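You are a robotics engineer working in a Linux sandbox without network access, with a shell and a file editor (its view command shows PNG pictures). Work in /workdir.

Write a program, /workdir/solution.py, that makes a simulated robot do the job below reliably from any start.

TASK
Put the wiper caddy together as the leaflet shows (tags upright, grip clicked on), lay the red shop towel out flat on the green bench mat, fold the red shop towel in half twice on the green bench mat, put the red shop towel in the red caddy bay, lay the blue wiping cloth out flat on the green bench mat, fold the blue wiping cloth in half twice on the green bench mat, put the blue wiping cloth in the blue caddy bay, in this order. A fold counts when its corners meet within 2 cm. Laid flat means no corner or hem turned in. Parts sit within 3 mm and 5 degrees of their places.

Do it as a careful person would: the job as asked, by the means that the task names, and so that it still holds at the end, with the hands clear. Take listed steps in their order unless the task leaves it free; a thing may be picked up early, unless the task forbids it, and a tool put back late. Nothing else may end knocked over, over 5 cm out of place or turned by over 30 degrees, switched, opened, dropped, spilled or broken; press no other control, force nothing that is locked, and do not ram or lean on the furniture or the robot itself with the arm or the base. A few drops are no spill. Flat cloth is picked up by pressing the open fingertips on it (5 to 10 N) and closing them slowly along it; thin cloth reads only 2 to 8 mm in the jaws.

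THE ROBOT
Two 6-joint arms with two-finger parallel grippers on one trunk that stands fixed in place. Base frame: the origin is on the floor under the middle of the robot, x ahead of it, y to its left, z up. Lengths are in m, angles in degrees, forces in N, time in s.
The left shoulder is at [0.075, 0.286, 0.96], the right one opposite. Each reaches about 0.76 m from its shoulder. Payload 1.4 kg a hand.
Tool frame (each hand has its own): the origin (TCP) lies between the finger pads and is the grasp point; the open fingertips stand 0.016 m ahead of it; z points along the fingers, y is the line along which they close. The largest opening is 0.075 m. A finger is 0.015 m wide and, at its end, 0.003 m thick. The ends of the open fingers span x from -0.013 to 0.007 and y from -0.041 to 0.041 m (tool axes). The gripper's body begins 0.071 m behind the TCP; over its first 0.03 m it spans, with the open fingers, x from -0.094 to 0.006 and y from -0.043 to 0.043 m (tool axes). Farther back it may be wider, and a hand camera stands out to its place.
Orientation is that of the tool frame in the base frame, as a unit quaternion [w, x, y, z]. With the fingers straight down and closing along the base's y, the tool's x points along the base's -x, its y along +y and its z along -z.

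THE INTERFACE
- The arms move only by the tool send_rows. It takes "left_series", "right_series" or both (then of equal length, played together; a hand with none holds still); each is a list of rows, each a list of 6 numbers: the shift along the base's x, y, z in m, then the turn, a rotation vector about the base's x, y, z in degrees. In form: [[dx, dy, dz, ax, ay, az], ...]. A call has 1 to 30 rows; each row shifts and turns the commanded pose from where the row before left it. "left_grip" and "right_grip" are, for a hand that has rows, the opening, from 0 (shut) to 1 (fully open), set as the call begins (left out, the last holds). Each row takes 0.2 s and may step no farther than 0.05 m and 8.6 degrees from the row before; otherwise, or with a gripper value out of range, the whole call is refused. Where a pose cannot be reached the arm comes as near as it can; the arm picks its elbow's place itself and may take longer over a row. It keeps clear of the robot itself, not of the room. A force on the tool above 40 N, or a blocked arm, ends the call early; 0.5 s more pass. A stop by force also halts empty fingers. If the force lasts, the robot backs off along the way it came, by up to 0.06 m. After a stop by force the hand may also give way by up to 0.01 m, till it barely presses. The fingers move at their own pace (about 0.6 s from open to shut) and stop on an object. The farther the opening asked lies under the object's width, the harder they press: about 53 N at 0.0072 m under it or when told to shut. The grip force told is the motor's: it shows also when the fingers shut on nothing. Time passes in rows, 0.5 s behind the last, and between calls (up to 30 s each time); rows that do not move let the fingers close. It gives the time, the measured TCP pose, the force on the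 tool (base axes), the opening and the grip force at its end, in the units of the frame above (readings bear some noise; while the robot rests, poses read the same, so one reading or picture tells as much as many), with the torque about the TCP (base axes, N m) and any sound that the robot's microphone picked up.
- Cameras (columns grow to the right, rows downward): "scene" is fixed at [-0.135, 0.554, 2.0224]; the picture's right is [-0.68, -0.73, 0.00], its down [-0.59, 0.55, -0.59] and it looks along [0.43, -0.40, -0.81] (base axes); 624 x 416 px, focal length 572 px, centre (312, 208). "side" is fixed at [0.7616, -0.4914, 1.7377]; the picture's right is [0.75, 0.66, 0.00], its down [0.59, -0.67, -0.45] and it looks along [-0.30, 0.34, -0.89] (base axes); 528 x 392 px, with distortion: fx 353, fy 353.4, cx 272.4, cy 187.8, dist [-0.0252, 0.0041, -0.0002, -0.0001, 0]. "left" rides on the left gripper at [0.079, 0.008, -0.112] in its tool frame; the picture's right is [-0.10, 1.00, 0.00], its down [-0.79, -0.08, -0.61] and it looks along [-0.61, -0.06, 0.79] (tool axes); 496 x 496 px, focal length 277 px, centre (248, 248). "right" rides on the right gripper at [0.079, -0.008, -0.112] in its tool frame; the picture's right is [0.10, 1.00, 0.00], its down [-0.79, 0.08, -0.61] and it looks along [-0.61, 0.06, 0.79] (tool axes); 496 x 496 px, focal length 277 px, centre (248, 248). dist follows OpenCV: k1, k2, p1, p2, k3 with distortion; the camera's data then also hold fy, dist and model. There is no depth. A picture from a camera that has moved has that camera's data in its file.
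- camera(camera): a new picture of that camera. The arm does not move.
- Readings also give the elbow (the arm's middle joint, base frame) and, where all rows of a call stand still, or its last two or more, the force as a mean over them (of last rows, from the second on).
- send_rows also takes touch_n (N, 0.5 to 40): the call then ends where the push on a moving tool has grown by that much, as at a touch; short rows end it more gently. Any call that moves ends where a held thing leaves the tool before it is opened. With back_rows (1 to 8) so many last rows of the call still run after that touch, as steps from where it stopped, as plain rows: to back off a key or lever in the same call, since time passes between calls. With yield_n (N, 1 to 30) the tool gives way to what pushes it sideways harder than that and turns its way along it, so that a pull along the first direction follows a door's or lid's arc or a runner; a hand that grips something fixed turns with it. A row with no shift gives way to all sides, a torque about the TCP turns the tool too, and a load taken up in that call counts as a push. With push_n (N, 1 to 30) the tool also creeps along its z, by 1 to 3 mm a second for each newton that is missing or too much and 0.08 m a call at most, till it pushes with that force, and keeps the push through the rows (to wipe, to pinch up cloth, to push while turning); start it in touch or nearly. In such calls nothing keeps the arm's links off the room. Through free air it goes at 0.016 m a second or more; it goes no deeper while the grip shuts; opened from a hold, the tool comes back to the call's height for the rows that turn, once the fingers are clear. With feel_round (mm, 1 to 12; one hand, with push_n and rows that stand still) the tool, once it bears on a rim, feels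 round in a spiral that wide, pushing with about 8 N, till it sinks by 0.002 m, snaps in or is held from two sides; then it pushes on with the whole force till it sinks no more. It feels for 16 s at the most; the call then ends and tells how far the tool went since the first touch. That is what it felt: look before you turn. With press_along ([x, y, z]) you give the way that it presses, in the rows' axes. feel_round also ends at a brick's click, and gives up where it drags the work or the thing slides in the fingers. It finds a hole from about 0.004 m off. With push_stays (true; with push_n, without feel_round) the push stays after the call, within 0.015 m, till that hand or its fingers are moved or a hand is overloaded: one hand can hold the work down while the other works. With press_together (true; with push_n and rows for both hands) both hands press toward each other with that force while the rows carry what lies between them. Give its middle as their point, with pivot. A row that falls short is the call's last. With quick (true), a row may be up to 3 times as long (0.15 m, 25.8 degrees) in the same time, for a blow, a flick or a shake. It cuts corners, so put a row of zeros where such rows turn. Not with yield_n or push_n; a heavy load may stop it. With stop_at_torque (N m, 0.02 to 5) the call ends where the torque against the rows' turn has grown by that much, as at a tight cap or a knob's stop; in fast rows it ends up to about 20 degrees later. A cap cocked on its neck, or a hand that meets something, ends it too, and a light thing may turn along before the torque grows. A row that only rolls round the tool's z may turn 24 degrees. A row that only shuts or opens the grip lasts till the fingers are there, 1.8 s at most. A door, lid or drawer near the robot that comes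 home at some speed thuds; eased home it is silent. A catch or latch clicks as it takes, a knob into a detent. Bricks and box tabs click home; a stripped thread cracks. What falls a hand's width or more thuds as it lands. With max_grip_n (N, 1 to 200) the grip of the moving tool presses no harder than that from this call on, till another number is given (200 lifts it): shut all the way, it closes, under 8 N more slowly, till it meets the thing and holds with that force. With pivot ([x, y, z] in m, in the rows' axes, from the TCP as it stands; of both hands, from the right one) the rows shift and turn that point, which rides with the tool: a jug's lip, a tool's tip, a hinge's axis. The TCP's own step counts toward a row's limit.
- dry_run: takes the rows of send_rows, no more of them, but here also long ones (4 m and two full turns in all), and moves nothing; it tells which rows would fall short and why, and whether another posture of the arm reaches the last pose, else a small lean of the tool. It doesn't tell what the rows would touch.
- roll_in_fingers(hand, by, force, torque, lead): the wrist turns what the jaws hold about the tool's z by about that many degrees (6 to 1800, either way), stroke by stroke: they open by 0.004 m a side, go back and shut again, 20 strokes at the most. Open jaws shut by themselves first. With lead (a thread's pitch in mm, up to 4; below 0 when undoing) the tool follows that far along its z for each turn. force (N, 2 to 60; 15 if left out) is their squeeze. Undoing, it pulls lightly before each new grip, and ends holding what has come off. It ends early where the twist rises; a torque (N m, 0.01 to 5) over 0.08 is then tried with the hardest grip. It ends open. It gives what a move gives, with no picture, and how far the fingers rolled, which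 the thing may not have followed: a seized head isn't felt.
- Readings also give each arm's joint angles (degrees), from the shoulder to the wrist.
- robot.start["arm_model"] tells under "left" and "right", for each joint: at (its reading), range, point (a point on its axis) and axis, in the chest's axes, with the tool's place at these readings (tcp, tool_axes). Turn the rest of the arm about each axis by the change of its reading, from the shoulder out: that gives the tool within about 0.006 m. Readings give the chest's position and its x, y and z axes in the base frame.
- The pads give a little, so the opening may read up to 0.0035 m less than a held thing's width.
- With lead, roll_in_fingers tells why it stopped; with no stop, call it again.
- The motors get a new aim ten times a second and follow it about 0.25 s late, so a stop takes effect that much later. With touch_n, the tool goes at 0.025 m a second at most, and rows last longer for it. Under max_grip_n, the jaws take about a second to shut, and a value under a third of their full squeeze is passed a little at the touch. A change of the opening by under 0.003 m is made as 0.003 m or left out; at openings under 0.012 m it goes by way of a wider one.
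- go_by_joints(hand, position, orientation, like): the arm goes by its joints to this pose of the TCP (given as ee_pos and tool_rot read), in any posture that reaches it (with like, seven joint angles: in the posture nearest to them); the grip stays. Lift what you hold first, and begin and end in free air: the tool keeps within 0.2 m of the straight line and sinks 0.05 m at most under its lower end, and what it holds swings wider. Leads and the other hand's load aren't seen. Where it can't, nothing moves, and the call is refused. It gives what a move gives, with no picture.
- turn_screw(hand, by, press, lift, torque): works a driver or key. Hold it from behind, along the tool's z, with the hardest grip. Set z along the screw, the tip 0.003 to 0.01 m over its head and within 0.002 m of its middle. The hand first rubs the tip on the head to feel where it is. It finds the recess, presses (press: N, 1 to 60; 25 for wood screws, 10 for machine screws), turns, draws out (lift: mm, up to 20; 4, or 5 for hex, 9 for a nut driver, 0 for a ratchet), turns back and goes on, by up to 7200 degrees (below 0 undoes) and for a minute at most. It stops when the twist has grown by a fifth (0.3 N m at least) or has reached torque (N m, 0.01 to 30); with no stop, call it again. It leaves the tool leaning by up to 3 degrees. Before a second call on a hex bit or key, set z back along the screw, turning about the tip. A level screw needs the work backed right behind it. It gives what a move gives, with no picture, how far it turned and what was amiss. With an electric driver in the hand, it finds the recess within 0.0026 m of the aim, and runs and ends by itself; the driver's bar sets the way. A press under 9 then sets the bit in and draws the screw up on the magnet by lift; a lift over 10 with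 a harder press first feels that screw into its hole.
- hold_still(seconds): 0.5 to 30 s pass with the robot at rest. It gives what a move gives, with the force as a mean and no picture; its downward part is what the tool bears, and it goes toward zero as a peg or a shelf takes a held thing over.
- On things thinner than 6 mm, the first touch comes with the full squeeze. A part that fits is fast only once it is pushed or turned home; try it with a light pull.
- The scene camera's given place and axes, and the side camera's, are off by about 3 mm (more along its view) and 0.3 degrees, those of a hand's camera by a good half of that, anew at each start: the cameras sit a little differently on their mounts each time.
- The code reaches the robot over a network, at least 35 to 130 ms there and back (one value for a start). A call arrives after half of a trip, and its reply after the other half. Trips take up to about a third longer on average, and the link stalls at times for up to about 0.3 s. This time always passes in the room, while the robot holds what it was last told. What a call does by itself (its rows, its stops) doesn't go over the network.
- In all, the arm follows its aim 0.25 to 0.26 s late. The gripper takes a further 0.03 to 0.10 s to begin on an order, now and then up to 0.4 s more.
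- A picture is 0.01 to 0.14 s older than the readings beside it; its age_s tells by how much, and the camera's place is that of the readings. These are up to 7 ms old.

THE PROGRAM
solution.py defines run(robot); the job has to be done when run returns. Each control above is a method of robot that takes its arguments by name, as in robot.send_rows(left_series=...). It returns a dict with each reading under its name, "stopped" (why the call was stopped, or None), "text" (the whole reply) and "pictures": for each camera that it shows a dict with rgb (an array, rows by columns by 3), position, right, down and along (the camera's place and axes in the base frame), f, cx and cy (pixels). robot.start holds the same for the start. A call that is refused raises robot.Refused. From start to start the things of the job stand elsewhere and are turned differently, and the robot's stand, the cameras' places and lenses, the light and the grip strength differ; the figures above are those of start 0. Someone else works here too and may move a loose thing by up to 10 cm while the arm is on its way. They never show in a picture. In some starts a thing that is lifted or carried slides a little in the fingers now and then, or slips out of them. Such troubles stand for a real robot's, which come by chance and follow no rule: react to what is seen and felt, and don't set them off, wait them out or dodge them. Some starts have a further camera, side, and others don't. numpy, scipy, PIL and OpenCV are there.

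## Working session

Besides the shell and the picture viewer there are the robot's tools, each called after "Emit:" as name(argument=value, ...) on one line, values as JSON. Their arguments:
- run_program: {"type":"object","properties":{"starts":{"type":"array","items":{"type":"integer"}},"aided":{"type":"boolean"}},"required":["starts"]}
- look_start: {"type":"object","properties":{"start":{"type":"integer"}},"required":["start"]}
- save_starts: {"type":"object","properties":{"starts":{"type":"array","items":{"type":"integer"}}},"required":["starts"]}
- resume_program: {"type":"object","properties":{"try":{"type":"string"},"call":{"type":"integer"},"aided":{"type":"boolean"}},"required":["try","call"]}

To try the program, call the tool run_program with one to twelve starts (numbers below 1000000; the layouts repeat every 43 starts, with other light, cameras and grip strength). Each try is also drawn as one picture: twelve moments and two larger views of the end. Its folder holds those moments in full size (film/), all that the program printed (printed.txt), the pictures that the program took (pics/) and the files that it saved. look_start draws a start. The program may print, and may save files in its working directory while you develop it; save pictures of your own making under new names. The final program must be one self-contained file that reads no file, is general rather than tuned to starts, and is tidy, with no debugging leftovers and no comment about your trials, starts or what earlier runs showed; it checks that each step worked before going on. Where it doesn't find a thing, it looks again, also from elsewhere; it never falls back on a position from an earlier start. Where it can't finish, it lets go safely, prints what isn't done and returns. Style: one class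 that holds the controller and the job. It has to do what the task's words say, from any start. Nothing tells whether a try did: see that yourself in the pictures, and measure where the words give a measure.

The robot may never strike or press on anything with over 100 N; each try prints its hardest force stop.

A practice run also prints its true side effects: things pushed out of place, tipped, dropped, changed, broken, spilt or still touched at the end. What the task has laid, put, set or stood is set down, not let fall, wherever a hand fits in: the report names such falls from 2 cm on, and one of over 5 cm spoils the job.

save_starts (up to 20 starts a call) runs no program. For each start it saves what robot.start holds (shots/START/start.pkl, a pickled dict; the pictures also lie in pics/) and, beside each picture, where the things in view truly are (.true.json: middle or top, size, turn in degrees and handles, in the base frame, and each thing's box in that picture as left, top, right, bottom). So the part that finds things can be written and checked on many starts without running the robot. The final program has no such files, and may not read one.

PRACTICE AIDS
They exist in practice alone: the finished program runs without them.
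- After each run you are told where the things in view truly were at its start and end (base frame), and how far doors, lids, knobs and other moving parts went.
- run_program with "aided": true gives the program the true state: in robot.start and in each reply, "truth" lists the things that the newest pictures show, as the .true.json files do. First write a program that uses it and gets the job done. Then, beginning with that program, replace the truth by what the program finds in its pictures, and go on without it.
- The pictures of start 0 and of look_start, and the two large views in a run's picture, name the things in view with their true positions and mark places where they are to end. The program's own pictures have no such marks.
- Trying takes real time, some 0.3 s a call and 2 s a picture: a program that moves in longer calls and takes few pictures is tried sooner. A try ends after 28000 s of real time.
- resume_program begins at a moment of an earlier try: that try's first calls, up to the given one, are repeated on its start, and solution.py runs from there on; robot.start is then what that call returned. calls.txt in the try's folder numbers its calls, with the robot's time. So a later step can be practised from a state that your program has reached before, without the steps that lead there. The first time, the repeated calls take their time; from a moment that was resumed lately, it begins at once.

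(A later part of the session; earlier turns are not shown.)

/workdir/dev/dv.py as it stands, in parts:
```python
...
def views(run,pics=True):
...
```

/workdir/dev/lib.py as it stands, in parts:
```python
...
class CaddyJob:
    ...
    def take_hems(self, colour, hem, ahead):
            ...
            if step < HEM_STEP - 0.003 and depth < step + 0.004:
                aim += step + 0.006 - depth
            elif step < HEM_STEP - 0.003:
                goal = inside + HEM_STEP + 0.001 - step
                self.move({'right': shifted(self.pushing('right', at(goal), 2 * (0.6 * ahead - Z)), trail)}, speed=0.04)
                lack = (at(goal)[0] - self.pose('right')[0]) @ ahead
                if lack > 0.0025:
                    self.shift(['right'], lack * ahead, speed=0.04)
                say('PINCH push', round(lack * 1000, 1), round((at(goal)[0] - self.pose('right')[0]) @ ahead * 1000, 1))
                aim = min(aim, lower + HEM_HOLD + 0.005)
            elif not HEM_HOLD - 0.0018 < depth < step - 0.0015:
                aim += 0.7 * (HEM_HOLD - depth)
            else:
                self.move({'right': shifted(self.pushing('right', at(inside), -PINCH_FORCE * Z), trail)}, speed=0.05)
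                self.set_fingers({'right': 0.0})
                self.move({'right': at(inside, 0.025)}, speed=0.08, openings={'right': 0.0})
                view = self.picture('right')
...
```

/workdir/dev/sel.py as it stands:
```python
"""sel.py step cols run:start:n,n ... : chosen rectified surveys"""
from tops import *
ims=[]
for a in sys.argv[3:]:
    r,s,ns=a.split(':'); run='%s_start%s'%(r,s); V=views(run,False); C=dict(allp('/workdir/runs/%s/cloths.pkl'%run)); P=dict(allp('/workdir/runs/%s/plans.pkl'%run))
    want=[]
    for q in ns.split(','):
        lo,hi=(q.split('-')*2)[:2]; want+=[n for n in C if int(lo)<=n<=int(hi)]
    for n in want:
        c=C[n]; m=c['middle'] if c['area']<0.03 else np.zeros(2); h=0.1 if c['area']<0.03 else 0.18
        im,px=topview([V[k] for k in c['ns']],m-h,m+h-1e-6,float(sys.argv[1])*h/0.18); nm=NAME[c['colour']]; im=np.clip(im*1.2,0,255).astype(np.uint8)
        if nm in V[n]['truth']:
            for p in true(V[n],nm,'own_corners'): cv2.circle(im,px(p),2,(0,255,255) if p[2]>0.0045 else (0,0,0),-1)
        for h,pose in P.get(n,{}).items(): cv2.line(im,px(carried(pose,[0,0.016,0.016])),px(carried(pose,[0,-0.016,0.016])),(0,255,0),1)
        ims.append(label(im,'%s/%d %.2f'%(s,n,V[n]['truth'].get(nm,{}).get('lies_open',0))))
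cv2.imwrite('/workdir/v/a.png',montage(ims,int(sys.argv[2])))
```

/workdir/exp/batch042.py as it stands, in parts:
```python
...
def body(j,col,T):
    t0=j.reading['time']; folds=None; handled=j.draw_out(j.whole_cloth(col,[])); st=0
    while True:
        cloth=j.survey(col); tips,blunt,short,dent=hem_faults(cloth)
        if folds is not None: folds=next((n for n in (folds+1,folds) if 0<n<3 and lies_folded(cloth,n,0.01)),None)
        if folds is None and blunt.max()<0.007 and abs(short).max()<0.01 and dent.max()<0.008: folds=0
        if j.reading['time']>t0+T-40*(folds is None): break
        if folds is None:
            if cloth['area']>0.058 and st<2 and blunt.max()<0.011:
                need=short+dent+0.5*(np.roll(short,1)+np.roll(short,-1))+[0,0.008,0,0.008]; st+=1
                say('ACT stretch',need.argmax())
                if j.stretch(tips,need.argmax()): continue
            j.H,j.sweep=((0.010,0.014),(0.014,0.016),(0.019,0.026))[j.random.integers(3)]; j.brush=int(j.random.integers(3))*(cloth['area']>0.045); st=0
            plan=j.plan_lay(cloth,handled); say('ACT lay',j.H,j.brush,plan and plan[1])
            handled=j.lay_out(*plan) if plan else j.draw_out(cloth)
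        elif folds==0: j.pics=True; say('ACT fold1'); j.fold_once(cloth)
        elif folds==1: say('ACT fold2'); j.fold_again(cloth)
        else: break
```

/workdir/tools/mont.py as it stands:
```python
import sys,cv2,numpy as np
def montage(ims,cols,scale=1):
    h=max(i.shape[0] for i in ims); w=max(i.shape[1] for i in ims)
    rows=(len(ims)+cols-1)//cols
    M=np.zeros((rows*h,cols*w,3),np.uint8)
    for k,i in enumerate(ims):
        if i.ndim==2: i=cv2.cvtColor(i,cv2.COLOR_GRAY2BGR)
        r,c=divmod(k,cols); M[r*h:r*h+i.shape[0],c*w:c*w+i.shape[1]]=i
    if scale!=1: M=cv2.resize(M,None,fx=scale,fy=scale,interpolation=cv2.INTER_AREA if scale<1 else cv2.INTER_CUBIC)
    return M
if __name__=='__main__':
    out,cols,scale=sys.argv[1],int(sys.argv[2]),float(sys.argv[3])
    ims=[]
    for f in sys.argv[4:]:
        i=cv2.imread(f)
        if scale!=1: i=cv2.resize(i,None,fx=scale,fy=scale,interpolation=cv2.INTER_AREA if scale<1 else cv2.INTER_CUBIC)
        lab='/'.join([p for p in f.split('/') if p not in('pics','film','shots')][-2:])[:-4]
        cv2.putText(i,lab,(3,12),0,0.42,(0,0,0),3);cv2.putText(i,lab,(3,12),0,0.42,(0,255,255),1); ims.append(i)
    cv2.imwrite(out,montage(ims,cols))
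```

View /workdir/v/a.png

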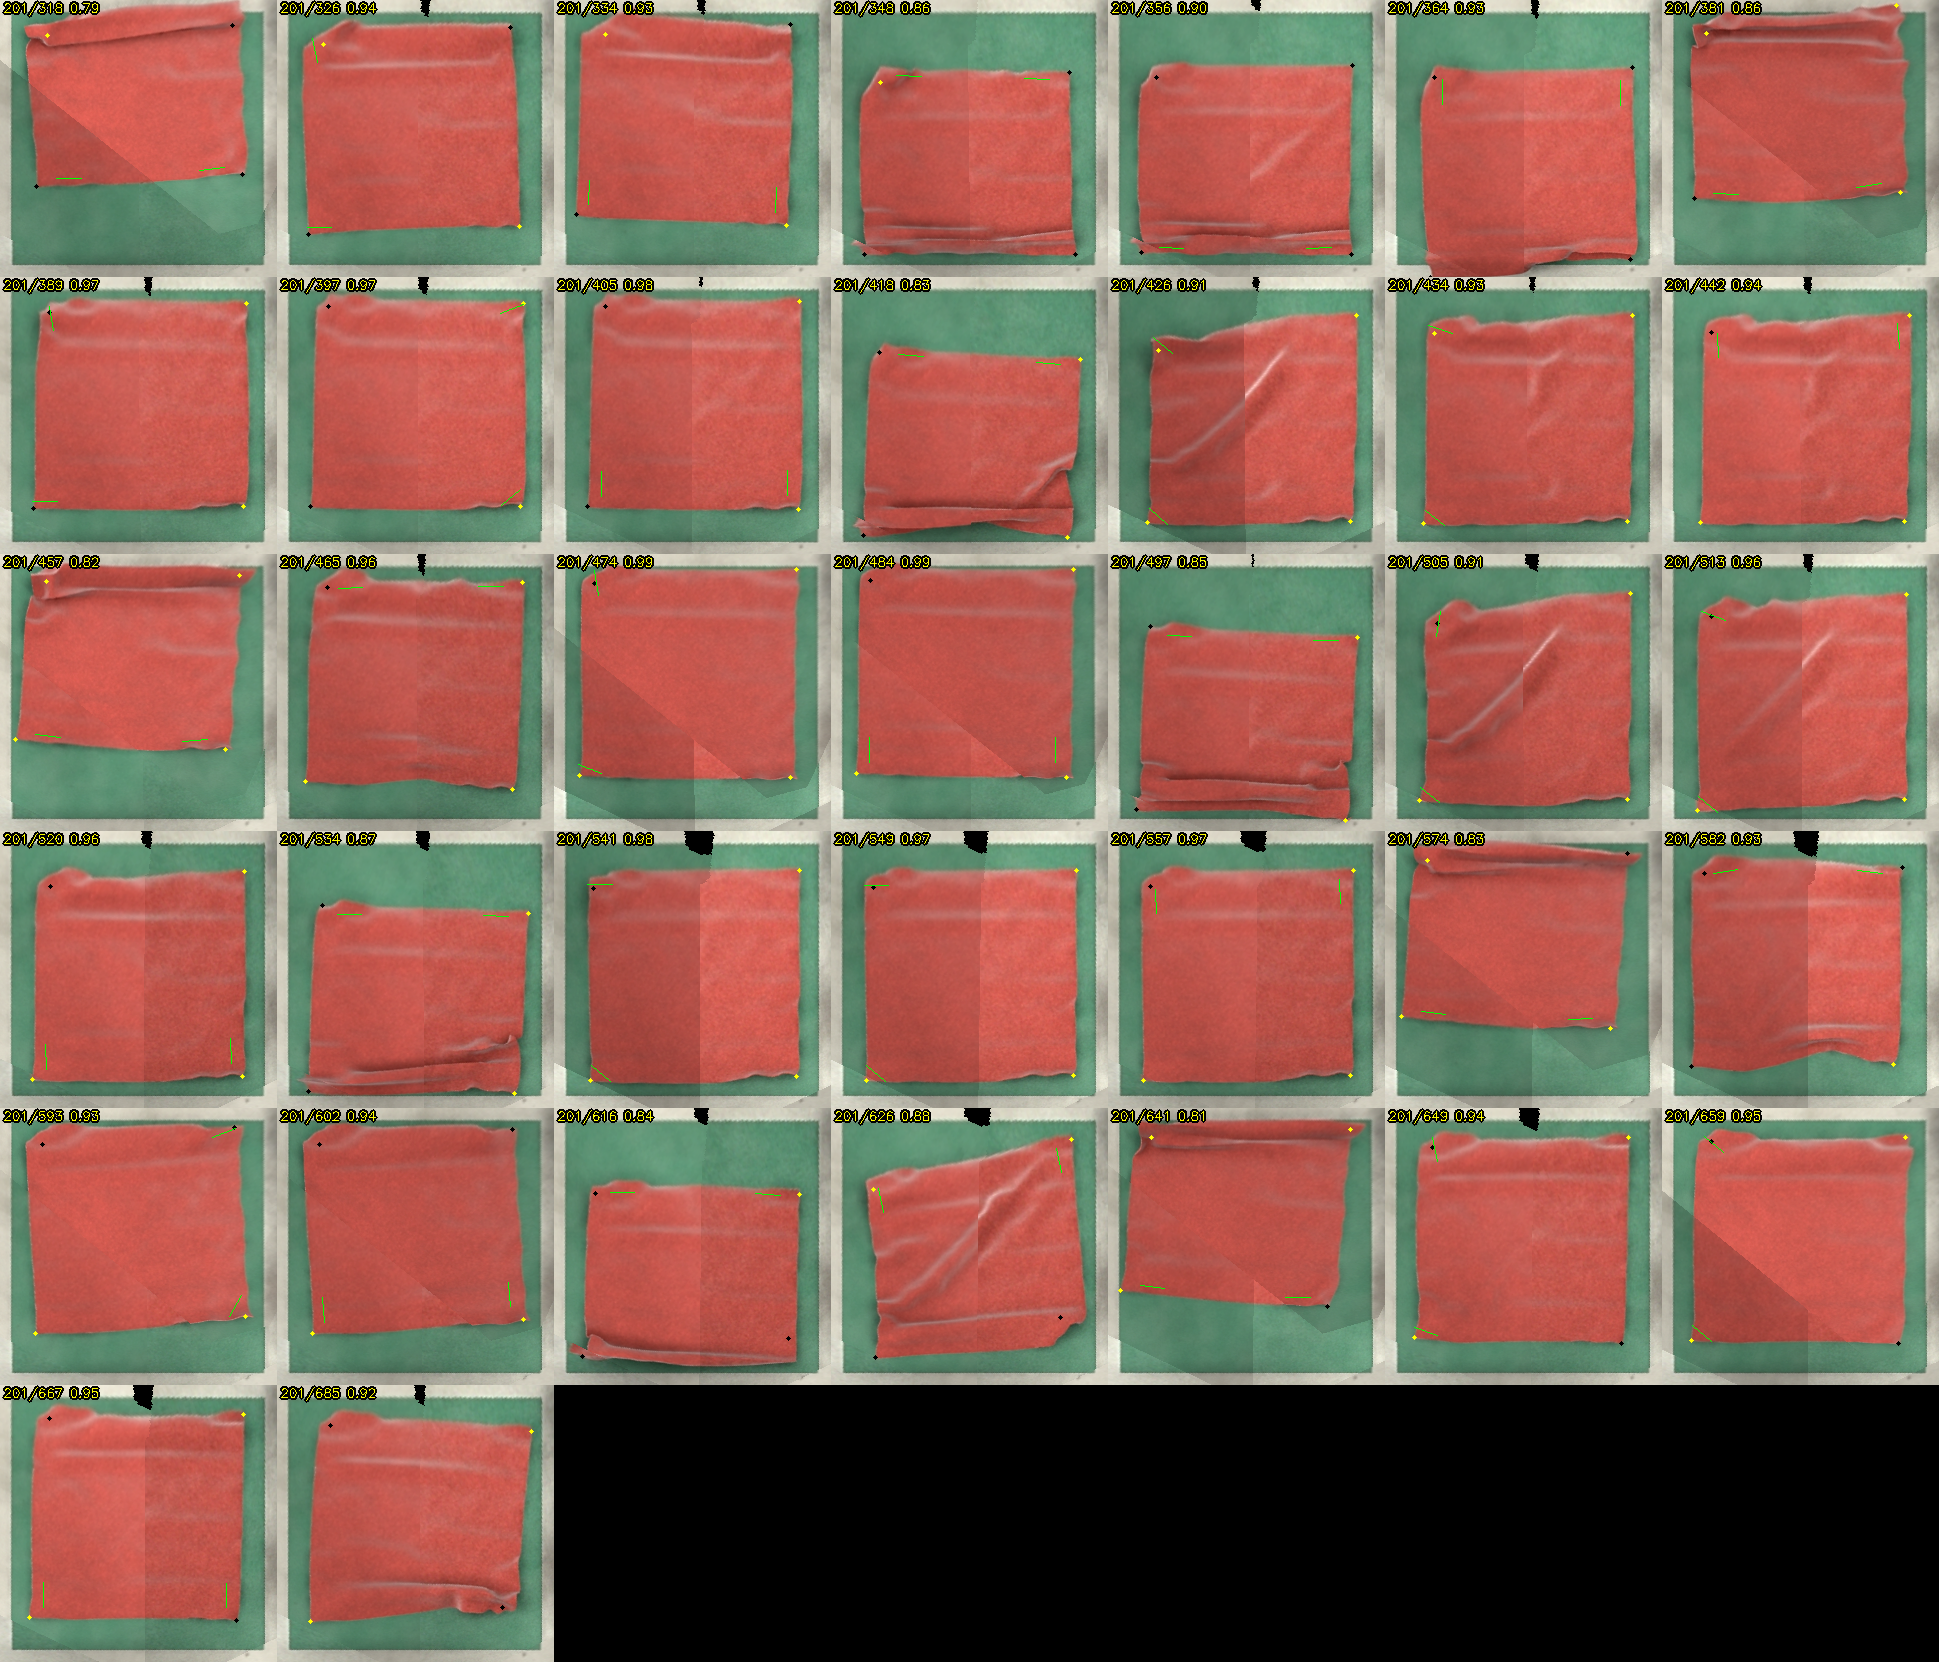

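```bash
cd /workdir/dev; python3 sel.py 0.0013 7 050:200:238-580
```

```text
(no output)
```

View /workdir/v/a.png

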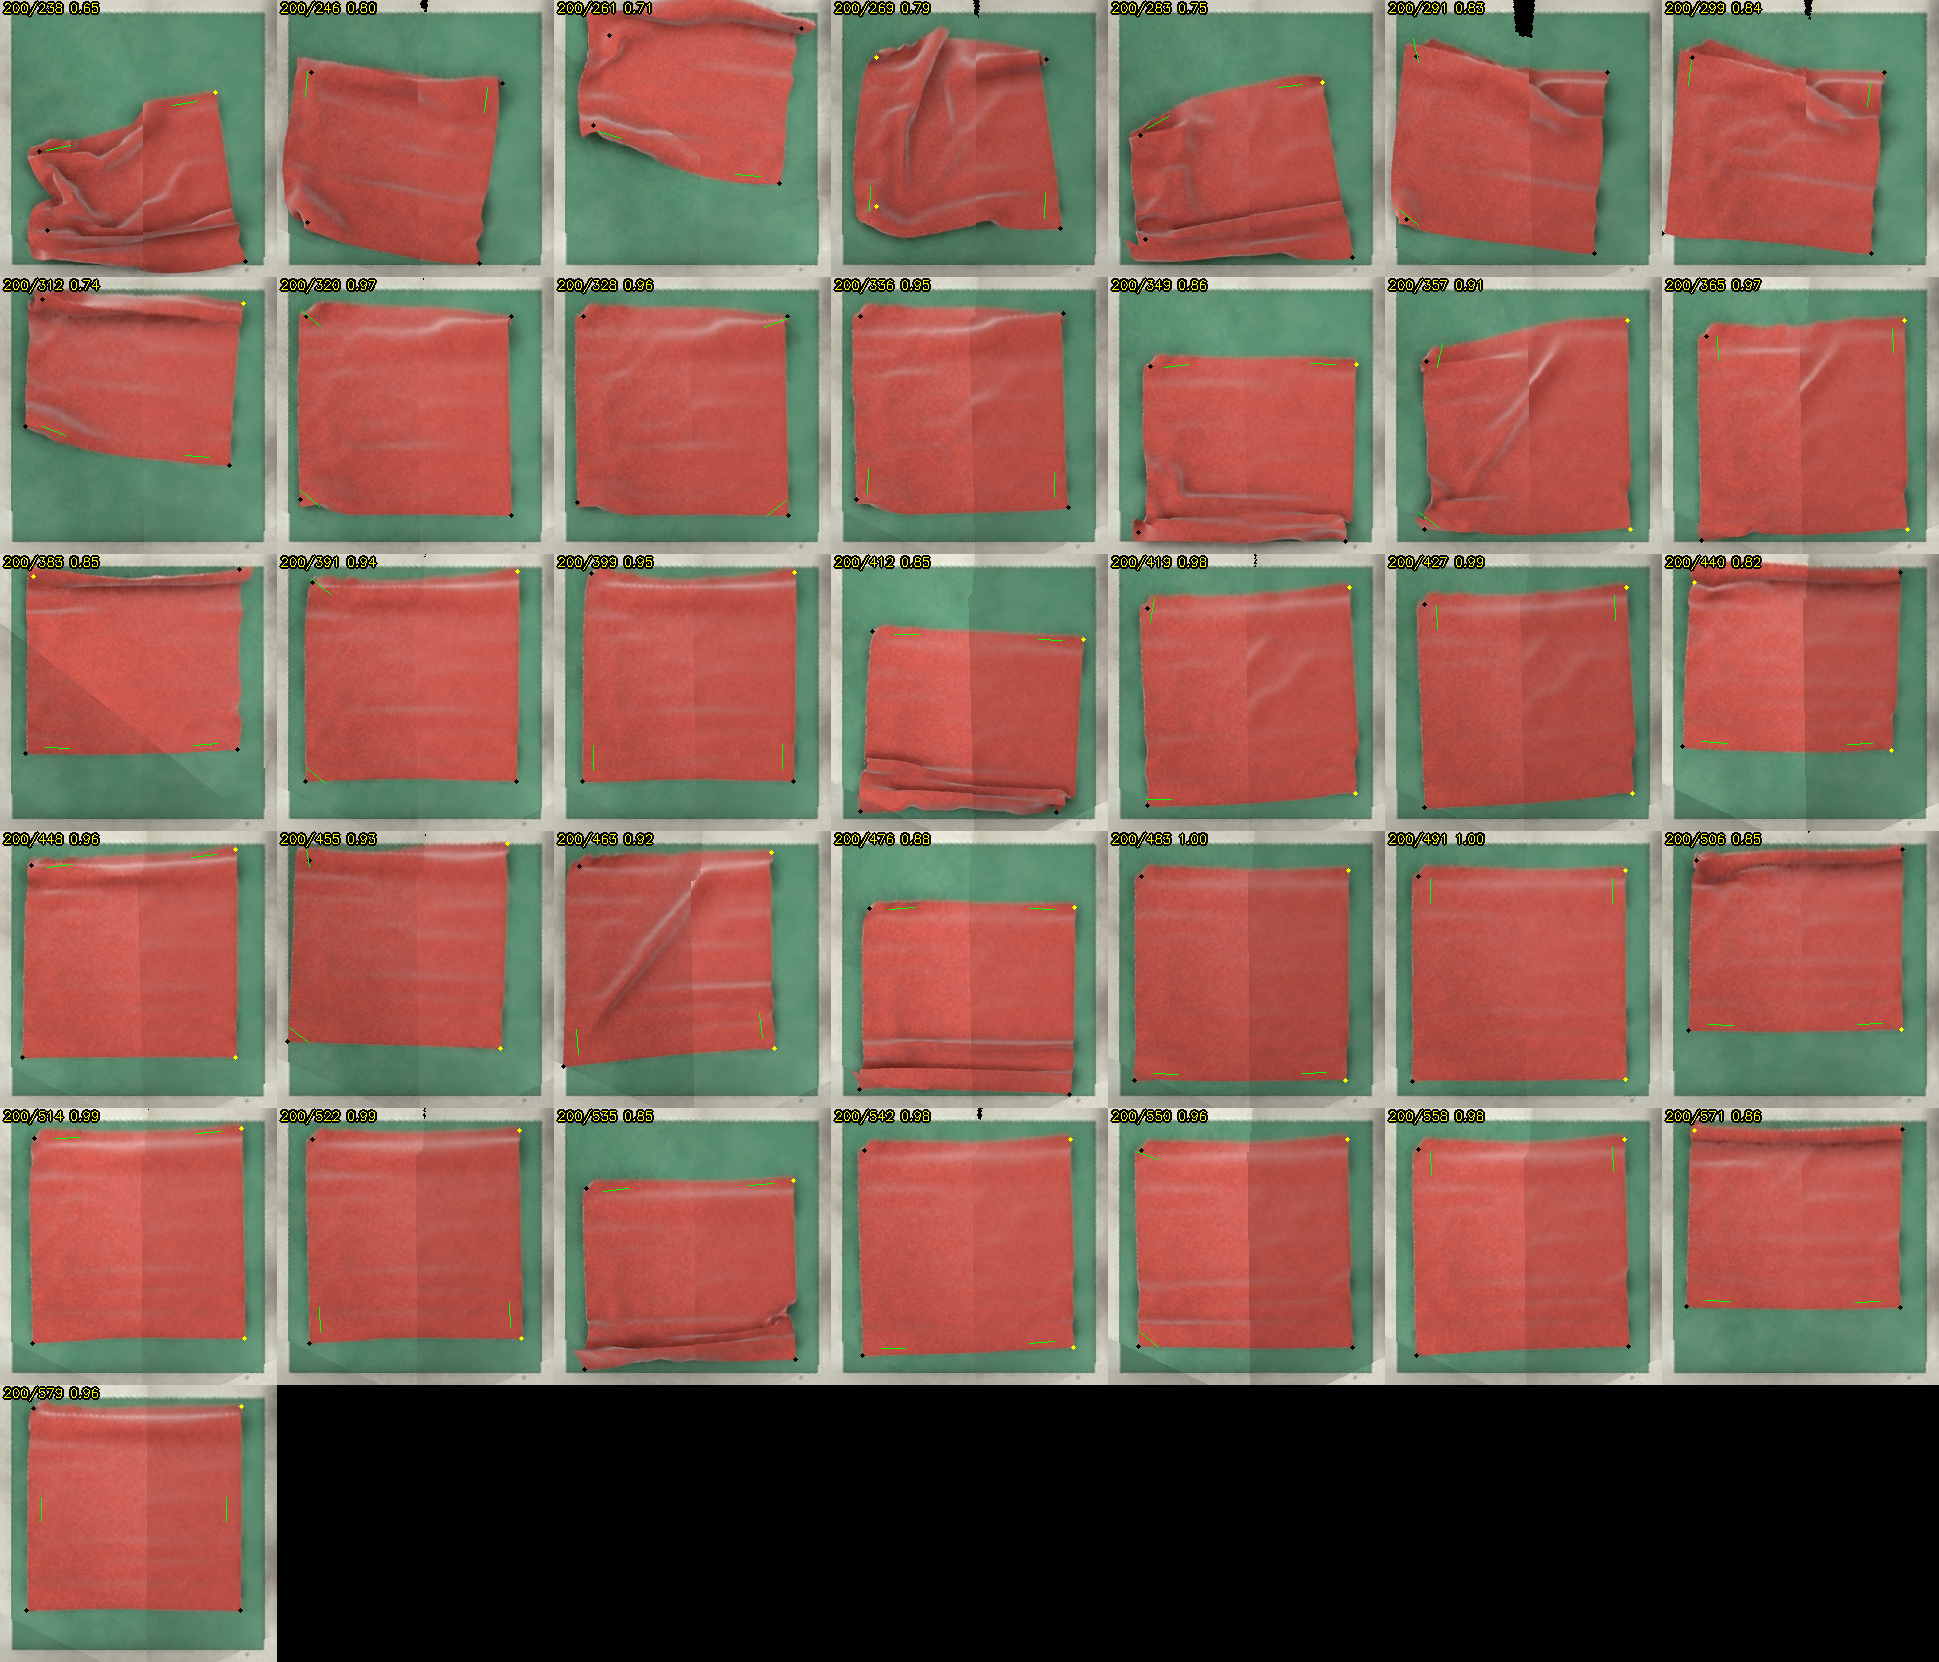

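```bash
cd /workdir/dev; python3 sel.py 0.0015 8 050:196:259-315,488-641 050:198:392-565
```

```text
(no output)
```

View /workdir/v/a.png

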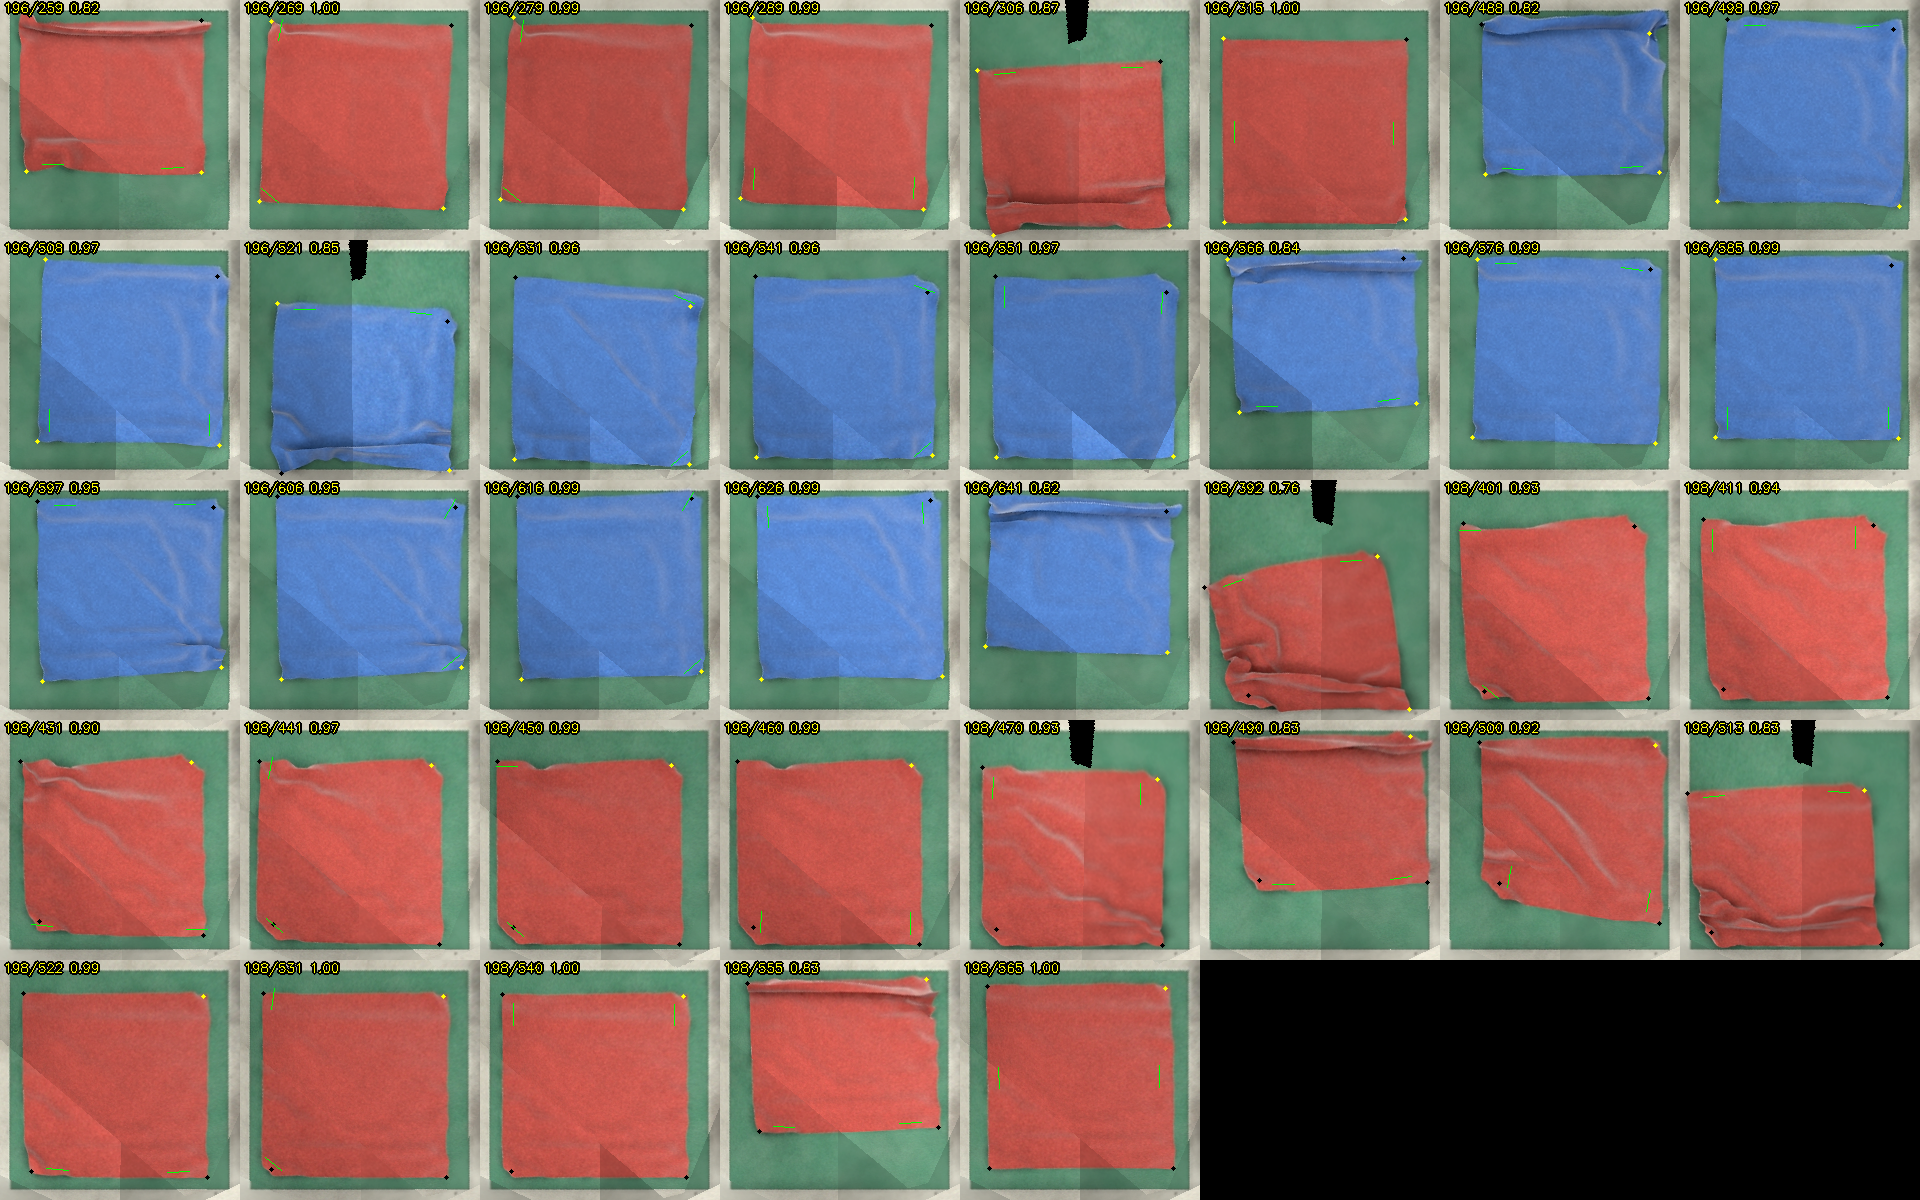

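```bash
cd /workdir/dev; cat dv.py | head -70; cat > /tmp/q.py <<'E'
from dv import *
V=views('050_start200',False)
print(V[483]['truth']['red shop towel'])
print(V[595]['truth']['red shop towel'])
E
PYTHONPATH=. python3 /tmp/q.py
```

```text
import sys,pickle,cv2,numpy as np
sys.path.insert(0,'/workdir/dev'); sys.path.insert(0,'/workdir/tools')
from lib import *
from mont import montage
from logbot import load
np.set_printoptions(precision=4,suppress=True,linewidth=200)
def views(run,pics=True):
    out={}
    with open('/workdir/runs/%s/views.pkl'%run,'rb') as f:
        while True:
            try: v=pickle.load(f)
            except Exception: break
            out[v['n']]=v
    for v in out.values(): v['run']=run; v['gain']=next((u['gain'] for u in out.values() if u['name']==v['name'] and u.get('gain') is not None),1)
    if pics:
        for v in out.values(): fill(v)
    return out
def fill(v):
    rgb=cv2.imread('/workdir/runs/%s/im/%04d_%s.png'%(v['run'],v['n'],v['name']))[...,::-1]
    v['image']=rgb.astype(np.float32)*v.get('gain',1); v.update(colour_masks(v['image'])); return v
def bgr(im): return np.ascontiguousarray(np.clip(im,0,255).astype(np.uint8)[...,::-1])
def label(i,t,y=12):
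    cv2.putText(i,t,(3,y),0,0.42,(0,0,0),3);cv2.putText(i,t,(3,y),0,0.42,(0,255,255),1); return i
class Off(CaddyJob):
    def __init__(s,v):
        s.bench=v['bench']; s.caddy=v['caddy']; s.v=v
        s.play={h:np.zeros(6) for h in HANDS}; s.error={h:np.zeros(len(ERROR_SPREAD)) for h in HANDS}
    def pose(s,h): return s.v['hands'][h][0]
    def opening(s,h): return s.v['hands'][h][1]
_fill=fill
def fill(v):
    _fill(v); j=Off(v); name=v['name']
    balls=[b for h in HANDS if h!=name for b in zip(*j.balls(h,j.pose(h)))]
    v['clear']=1-hidden_pixels(v,j.opening(name) if name in HANDS else 0,balls); return v
def true(v,name,key='centre'): return np.array(v['truth'][name][key])-np.array(v['truth']['green bench mat']['top'])+MAT_TOP*Z
NAME = {'red': 'red shop towel', 'blue': 'blue wiping cloth'}Traceback (most recent call last):
  File "/tmp/q.py", line 1, in <module>
    from dv import *
  File "/workdir/dev/dv.py", line 1, in <module>
    import sys,pickle,cv2,numpy as np
ModuleNotFoundError: No module named 'cv2'
```

```bash
cd /workdir/dev; PYTHONPATH=.:$PYTHONPATH python3 /tmp/q.py; python3 sel.py 0.0015 8 050:203:436-684 050:226:298-516
```

```text
{'name': 'red shop towel', 'centre': [0.416, 0.006, 0.744], 'corners': [[0.28, -0.13, 0.746], [0.553, -0.134, 0.749], [0.554, 0.129, 0.748], [0.279, 0.144, 0.743]], 'top_z': 0.752, 'own_corners': [[0.553, -0.134, 0.749], [0.28, -0.13, 0.746], [0.279, 0.144, 0.743], [0.544, 0.135, 0.743]], 'lies_open': 1.0}
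{'name': 'red shop towel', 'centre': [0.4, 0.016, 0.747], 'corners': [[0.463, -0.119, 0.753], [0.468, 0.145, 0.756], [0.359, 0.164, 0.743], [0.333, -0.113, 0.744]], 'top_z': 0.765, 'own_corners': [[0.345, -0.126, 0.745], [0.333, -0.113, 0.744], [0.359, 0.164, 0.743], [0.349, 0.142, 0.753]], 'lies_open': 0.49}
```

View /workdir/v/a.png

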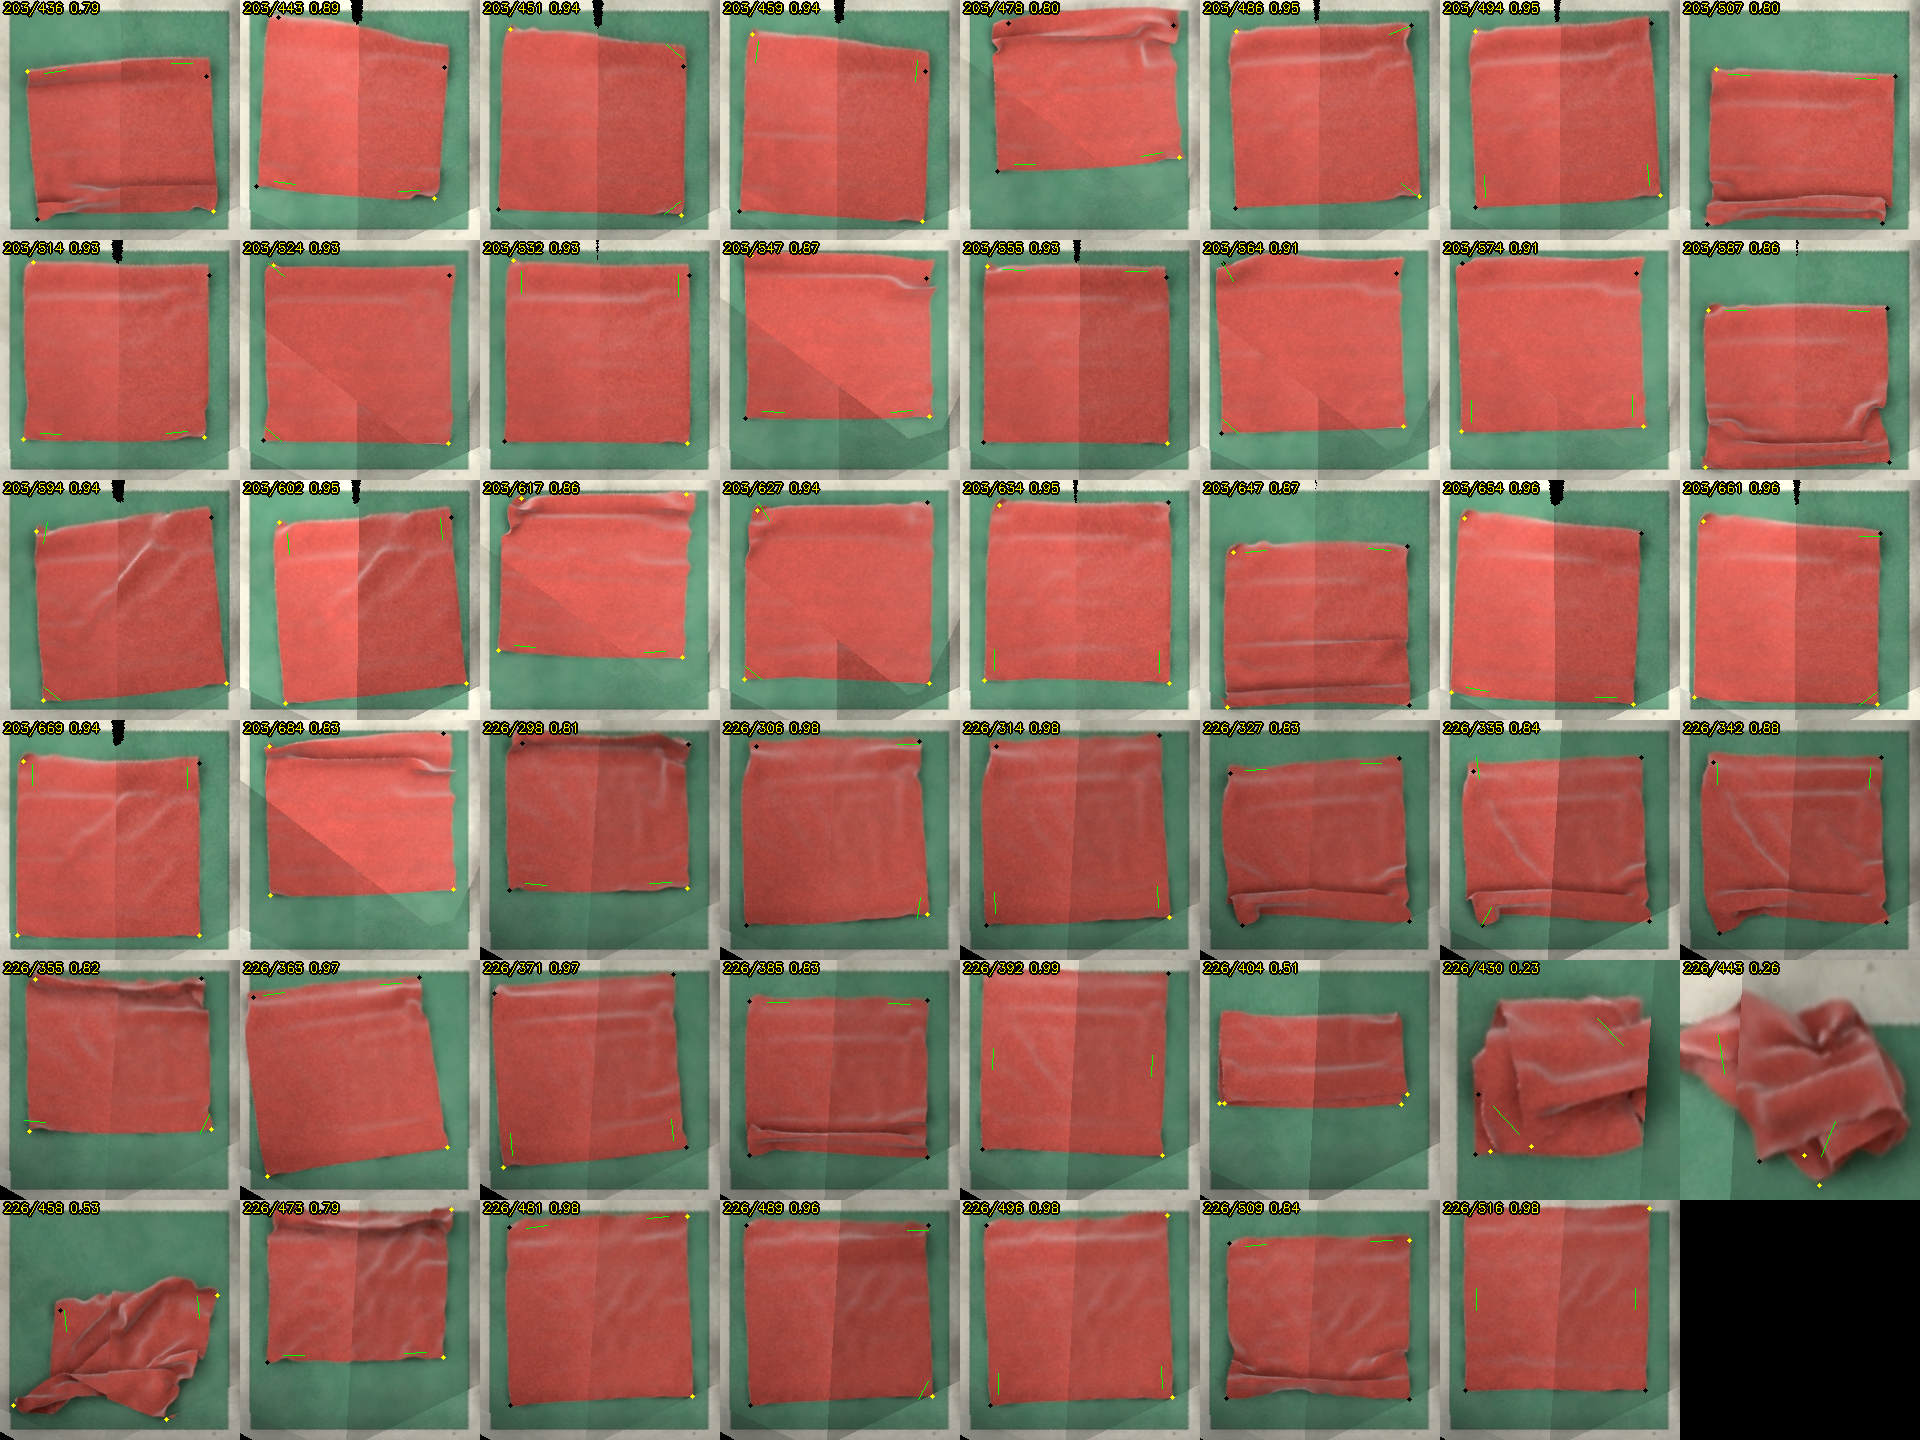

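```bash
cd /workdir; for s in 196 197 198 199 200 202 203 219 223 226; do echo "== $s"; grep -E "ACT fold2|PINCH probe|PINCH push|PINCHH|PINCH no" runs/050_start$s/dev.txt | sed -E 's/PINCH probe/p/; s/PINCH push/>>/; s/\[.*//; s/ACT fold2/\nF2/' | awk '{ if ($1=="p") printf "(d%s s%s l%s z%s) ", $2,$3,$4,$5; else if ($1=="") printf "\n"; else printf "%s ", $0 }'; echo; done | cut -c1-420
```

```text
== 196

F2 (d12.5 s3.5 l-4.0 z1.2) >> -1.6 -1.6 (d8.9 s14.0 l-3.0 z0.6) PINCHH 0.0026  
== 197

F2 (d7.8 s0.0 l-4.0 z2.4) >> 9.9 8.8 (d6.9 s0.0 l-1.5 z2.7) >> 7.2 -6.5 (d4.4 s15.0 l-0.5 z1.6) (d7.0 s14.0 l-1.0 z2.1) PINCHH 0.0  (d3.8 s12.5 l0.0 z1.1) (d10.1 s13.5 l-1.5 z2.1) PINCHH 0.0019  
F2 (d6.6 s0.0 l-4.5 z1.9) >> 10.0 8.7 (d9.8 s3.5 l-4.0 z2.6) >> 2.2 2.2 (d10.1 s6.5 l-4.0 z2.2) (d8.9 s7.5 l-3.0 z1.9) (d14.4 s8.0 l-4.0 z2.6) >> 2.1 2.1 (d10.7 s7.0 l-4.0 z1.8) (d8.7 s7.0 l-3.5 z2.0) (d14.8 s7.5 l-3.5 z2.7) >> 0.5 0.5 (d11.0 s8.0 l-3.5 z1.9) 
F2 (d6.3 s7.5 l-4.0 z1.5) (d15.0 s7.5 l-4.5 z2.7) >> -3.1 -3.1 (d11.8 s11.0 l-4.5 z1.9) (d8.4 s10.5 l-5.0 z2.0) PINCHH 0.0  (d9.0 s0.0 l-5.5 z1.4) >> 10.0 8.4 (d7.7 s11.5 l-4.5 z1.9) PINCHH 0.003  
== 198

F2 (d5.5 s0.0 l-1.0 z-1.6) >> 2.3 2.3 (d-6.0 s0.0 l8.0 z-1.7) (d16.3 s0.0 l2.0 z0.6) >> -3.7 -3.7 (d-2.3 s7.5 l12.0 z-1.9) (d20.0 s7.0 l8.0 z0.6) >> -0.8 -0.8 (d7.8 s8.5 l9.5 z-0.2) (d15.5 s8.0 l7.5 z0.7) >> -2.6 -2.6 (d5.3 s8.0 l9.5 z-0.7) (d19.0 s6.5 l8.0 z1.0) >> -4.4 -4.4 
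== 199

F2 (d12.6 s4.0 l-4.0 z3.2) >> 4.9 0.8 (d11.0 s10.5 l-4.0 z2.4) (d7.5 s10.5 l-4.0 z2.5) PINCHH 0.0  (d-1.6 s9.0 l5.0 z2.5) (d5.0 s10.0 l4.5 z2.5) (d10.5 s4.0 l1.0 z3.0) >> -1.2 -1.2 (d8.6 s15.5 l3.0 z2.6) PINCHH 0.0029  
F2 (d11.8 s4.0 l-3.5 z3.1) >> 4.7 0.9 (d10.6 s9.0 l-3.5 z2.7) (d8.6 s9.5 l-4.0 z2.7) (d5.8 s9.5 l-3.5 z2.8) PINCHH 0.0  (d6.1 s8.5 l-2.5 z2.3) (d13.1 s8.5 l-2.0 z3.2) >> -0.1 -0.1 (d12.5 s11.5 l-3.5 z2.6) (d7.8 s11.5 l-3.5 z2.5) PINCHH 0.0052  
== 200

F2 (d9.1 s0.0 l-3.5 z4.7) >> 2.2 2.2 (d9.6 s6.5 l-2.0 z4.3) (d11.8 s8.0 l-2.5 z4.5) (d12.7 s6.0 l-2.5 z4.9) >> 0.7 0.7 (d8.9 s8.0 l-2.5 z3.9) (d15.0 s9.0 l-2.0 z4.8) (d8.3 s7.5 l-2.5 z3.7) (d16.0 s8.0 l-2.0 z4.9) >> -0.3 -0.3 (d10.0 s9.0 l-2.5 z4.0) 
F2 (d10.6 s8.5 l-3.5 z3.7) (d11.9 s8.0 l-3.0 z4.2) (d14.2 s8.0 l-3.0 z4.6) >> -0.1 -0.1 (d8.3 s10.0 l-3.0 z3.5) PINCHH 0.0024  
== 202

F2 (d10.9 s0.0 l-4.0 z0.9) >> 2.0 2.0 (d8.5 s0.5 l-2.5 z0.5) >> 0.6 0.6 (d6.6 s18.5 l0.0 z0.2) PINCHH 0.0027  
F2 (d10.7 s3.0 l-3.0 z1.3) >> -1.3 -1.3 (d7.0 s13.5 l-2.0 z0.4) PINCHH 0.0022  
F2 (d12.8 s16.5 l-5.5 z-0.2) PINCHH 0.0018  
== 203

F2 (d11.4 s0.0 l-4.0 z1.5) >> 4.5 -0.6 (d3.9 s9.0 l-0.5 z-0.3) (d8.0 s9.0 l-1.5 z0.2) (d8.3 s9.5 l-2.5 z0.4) (d4.7 s8.5 l-1.0 z0.2) (d21.1 s8.0 l-3.0 z1.7) >> -6.0 -6.0 (d7.2 s9.0 l-1.0 z0.6) PINCHH 0.0008  (d2.3 s0.0 l3.5 z0.1) (d10.3 s0.0 l1.5 z2.0) >> -5.2 -5.2 
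F2 (d7.1 s0.0 l2.5 z0.4) >> 8.0 2.5 (d5.3 s0.0 l5.5 z0.8) >> 1.1 1.1 (d2.7 s14.0 l8.5 z1.0) (d4.7 s7.0 l8.0 z0.8) (d16.3 s0.0 l7.5 z1.6) >> -2.7 -2.7 (d9.7 s0.0 l7.5 z0.5) >> 0.3 0.3 (d5.4 s0.0 l12.0 z0.4) >> -0.6 -0.6 (d1.9 s0.0 l15.5 z0.6) (d7.5 s0.0 l14.5 z0.7) >> -3.9 -3.9 
== 219

F2 (d12.1 s4.5 l-4.0 z4.0) >> 4.1 3.0 (d9.2 s7.0 l-3.5 z3.4) (d12.0 s7.5 l-3.0 z3.9) >> -0.7 -0.7 (d10.7 s11.5 l-3.0 z3.0) (d8.5 s12.5 l-4.0 z3.2) PINCHH 0.0029  
F2 (d11.0 s0.0 l-2.5 z3.4) >> 4.2 2.1 (d8.1 s9.0 l-2.0 z3.0) (d8.2 s9.0 l-2.5 z3.0) (d7.5 s8.5 l-2.0 z3.1) (d16.0 s8.5 l-2.0 z3.9) >> -0.4 -0.4 (d13.2 s10.0 l-2.5 z3.2) (d7.0 s10.5 l-2.5 z2.9) PINCHH 0.0055  
== 223

F2 (d6.4 s0.0 l0.0 z-2.6) >> 3.9 -0.7 (d-9.2 s0.0 l12.0 z-2.0) (d10.7 s0.0 l11.0 z-1.4) >> -1.7 -1.7 (d-4.6 s0.0 l23.0 z-1.9) 
F2 (d-2.0 s0.0 l14.0 z-3.8) (d16.1 s0.0 l7.0 z-0.7) >> -4.0 -4.0 (d5.0 s0.0 l9.0 z-2.3) >> -0.4 -0.4 (d4.1 s0.0 l10.5 z-1.7) >> -0.4 -0.4 (d0.5 s0.0 l14.5 z-2.6) (d11.6 s0.0 l11.5 z-0.8) >> -2.6 -2.6 (d7.0 s0.0 l13.0 z-0.2) >> -1.0 -1.0 (d4.9 s0.0 l14.5 z-1.4) >> 0.0 0.0 (d1.7 s0.0 l18.0 z-1.9) 
== 226

F2 (d9.3 s11.0 l-2.5 z1.0) PINCHH 0.002  
F2 (d9.3 s0.0 l-3.0 z1.7) >> 11.1 10.0 (d9.1 s0.0 l-3.0 z1.8) >> 10.1 7.3 (d7.3 s0.5 l-1.0 z1.3) >> 2.4 2.4 (d-1.6 s3.0 l6.5 z-0.4) (d14.3 s1.0 l4.0 z2.0) >> -3.3 -3.3 (d8.5 s19.0 l5.0 z1.0) PINCHH 0.002  PINCH no room 
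```

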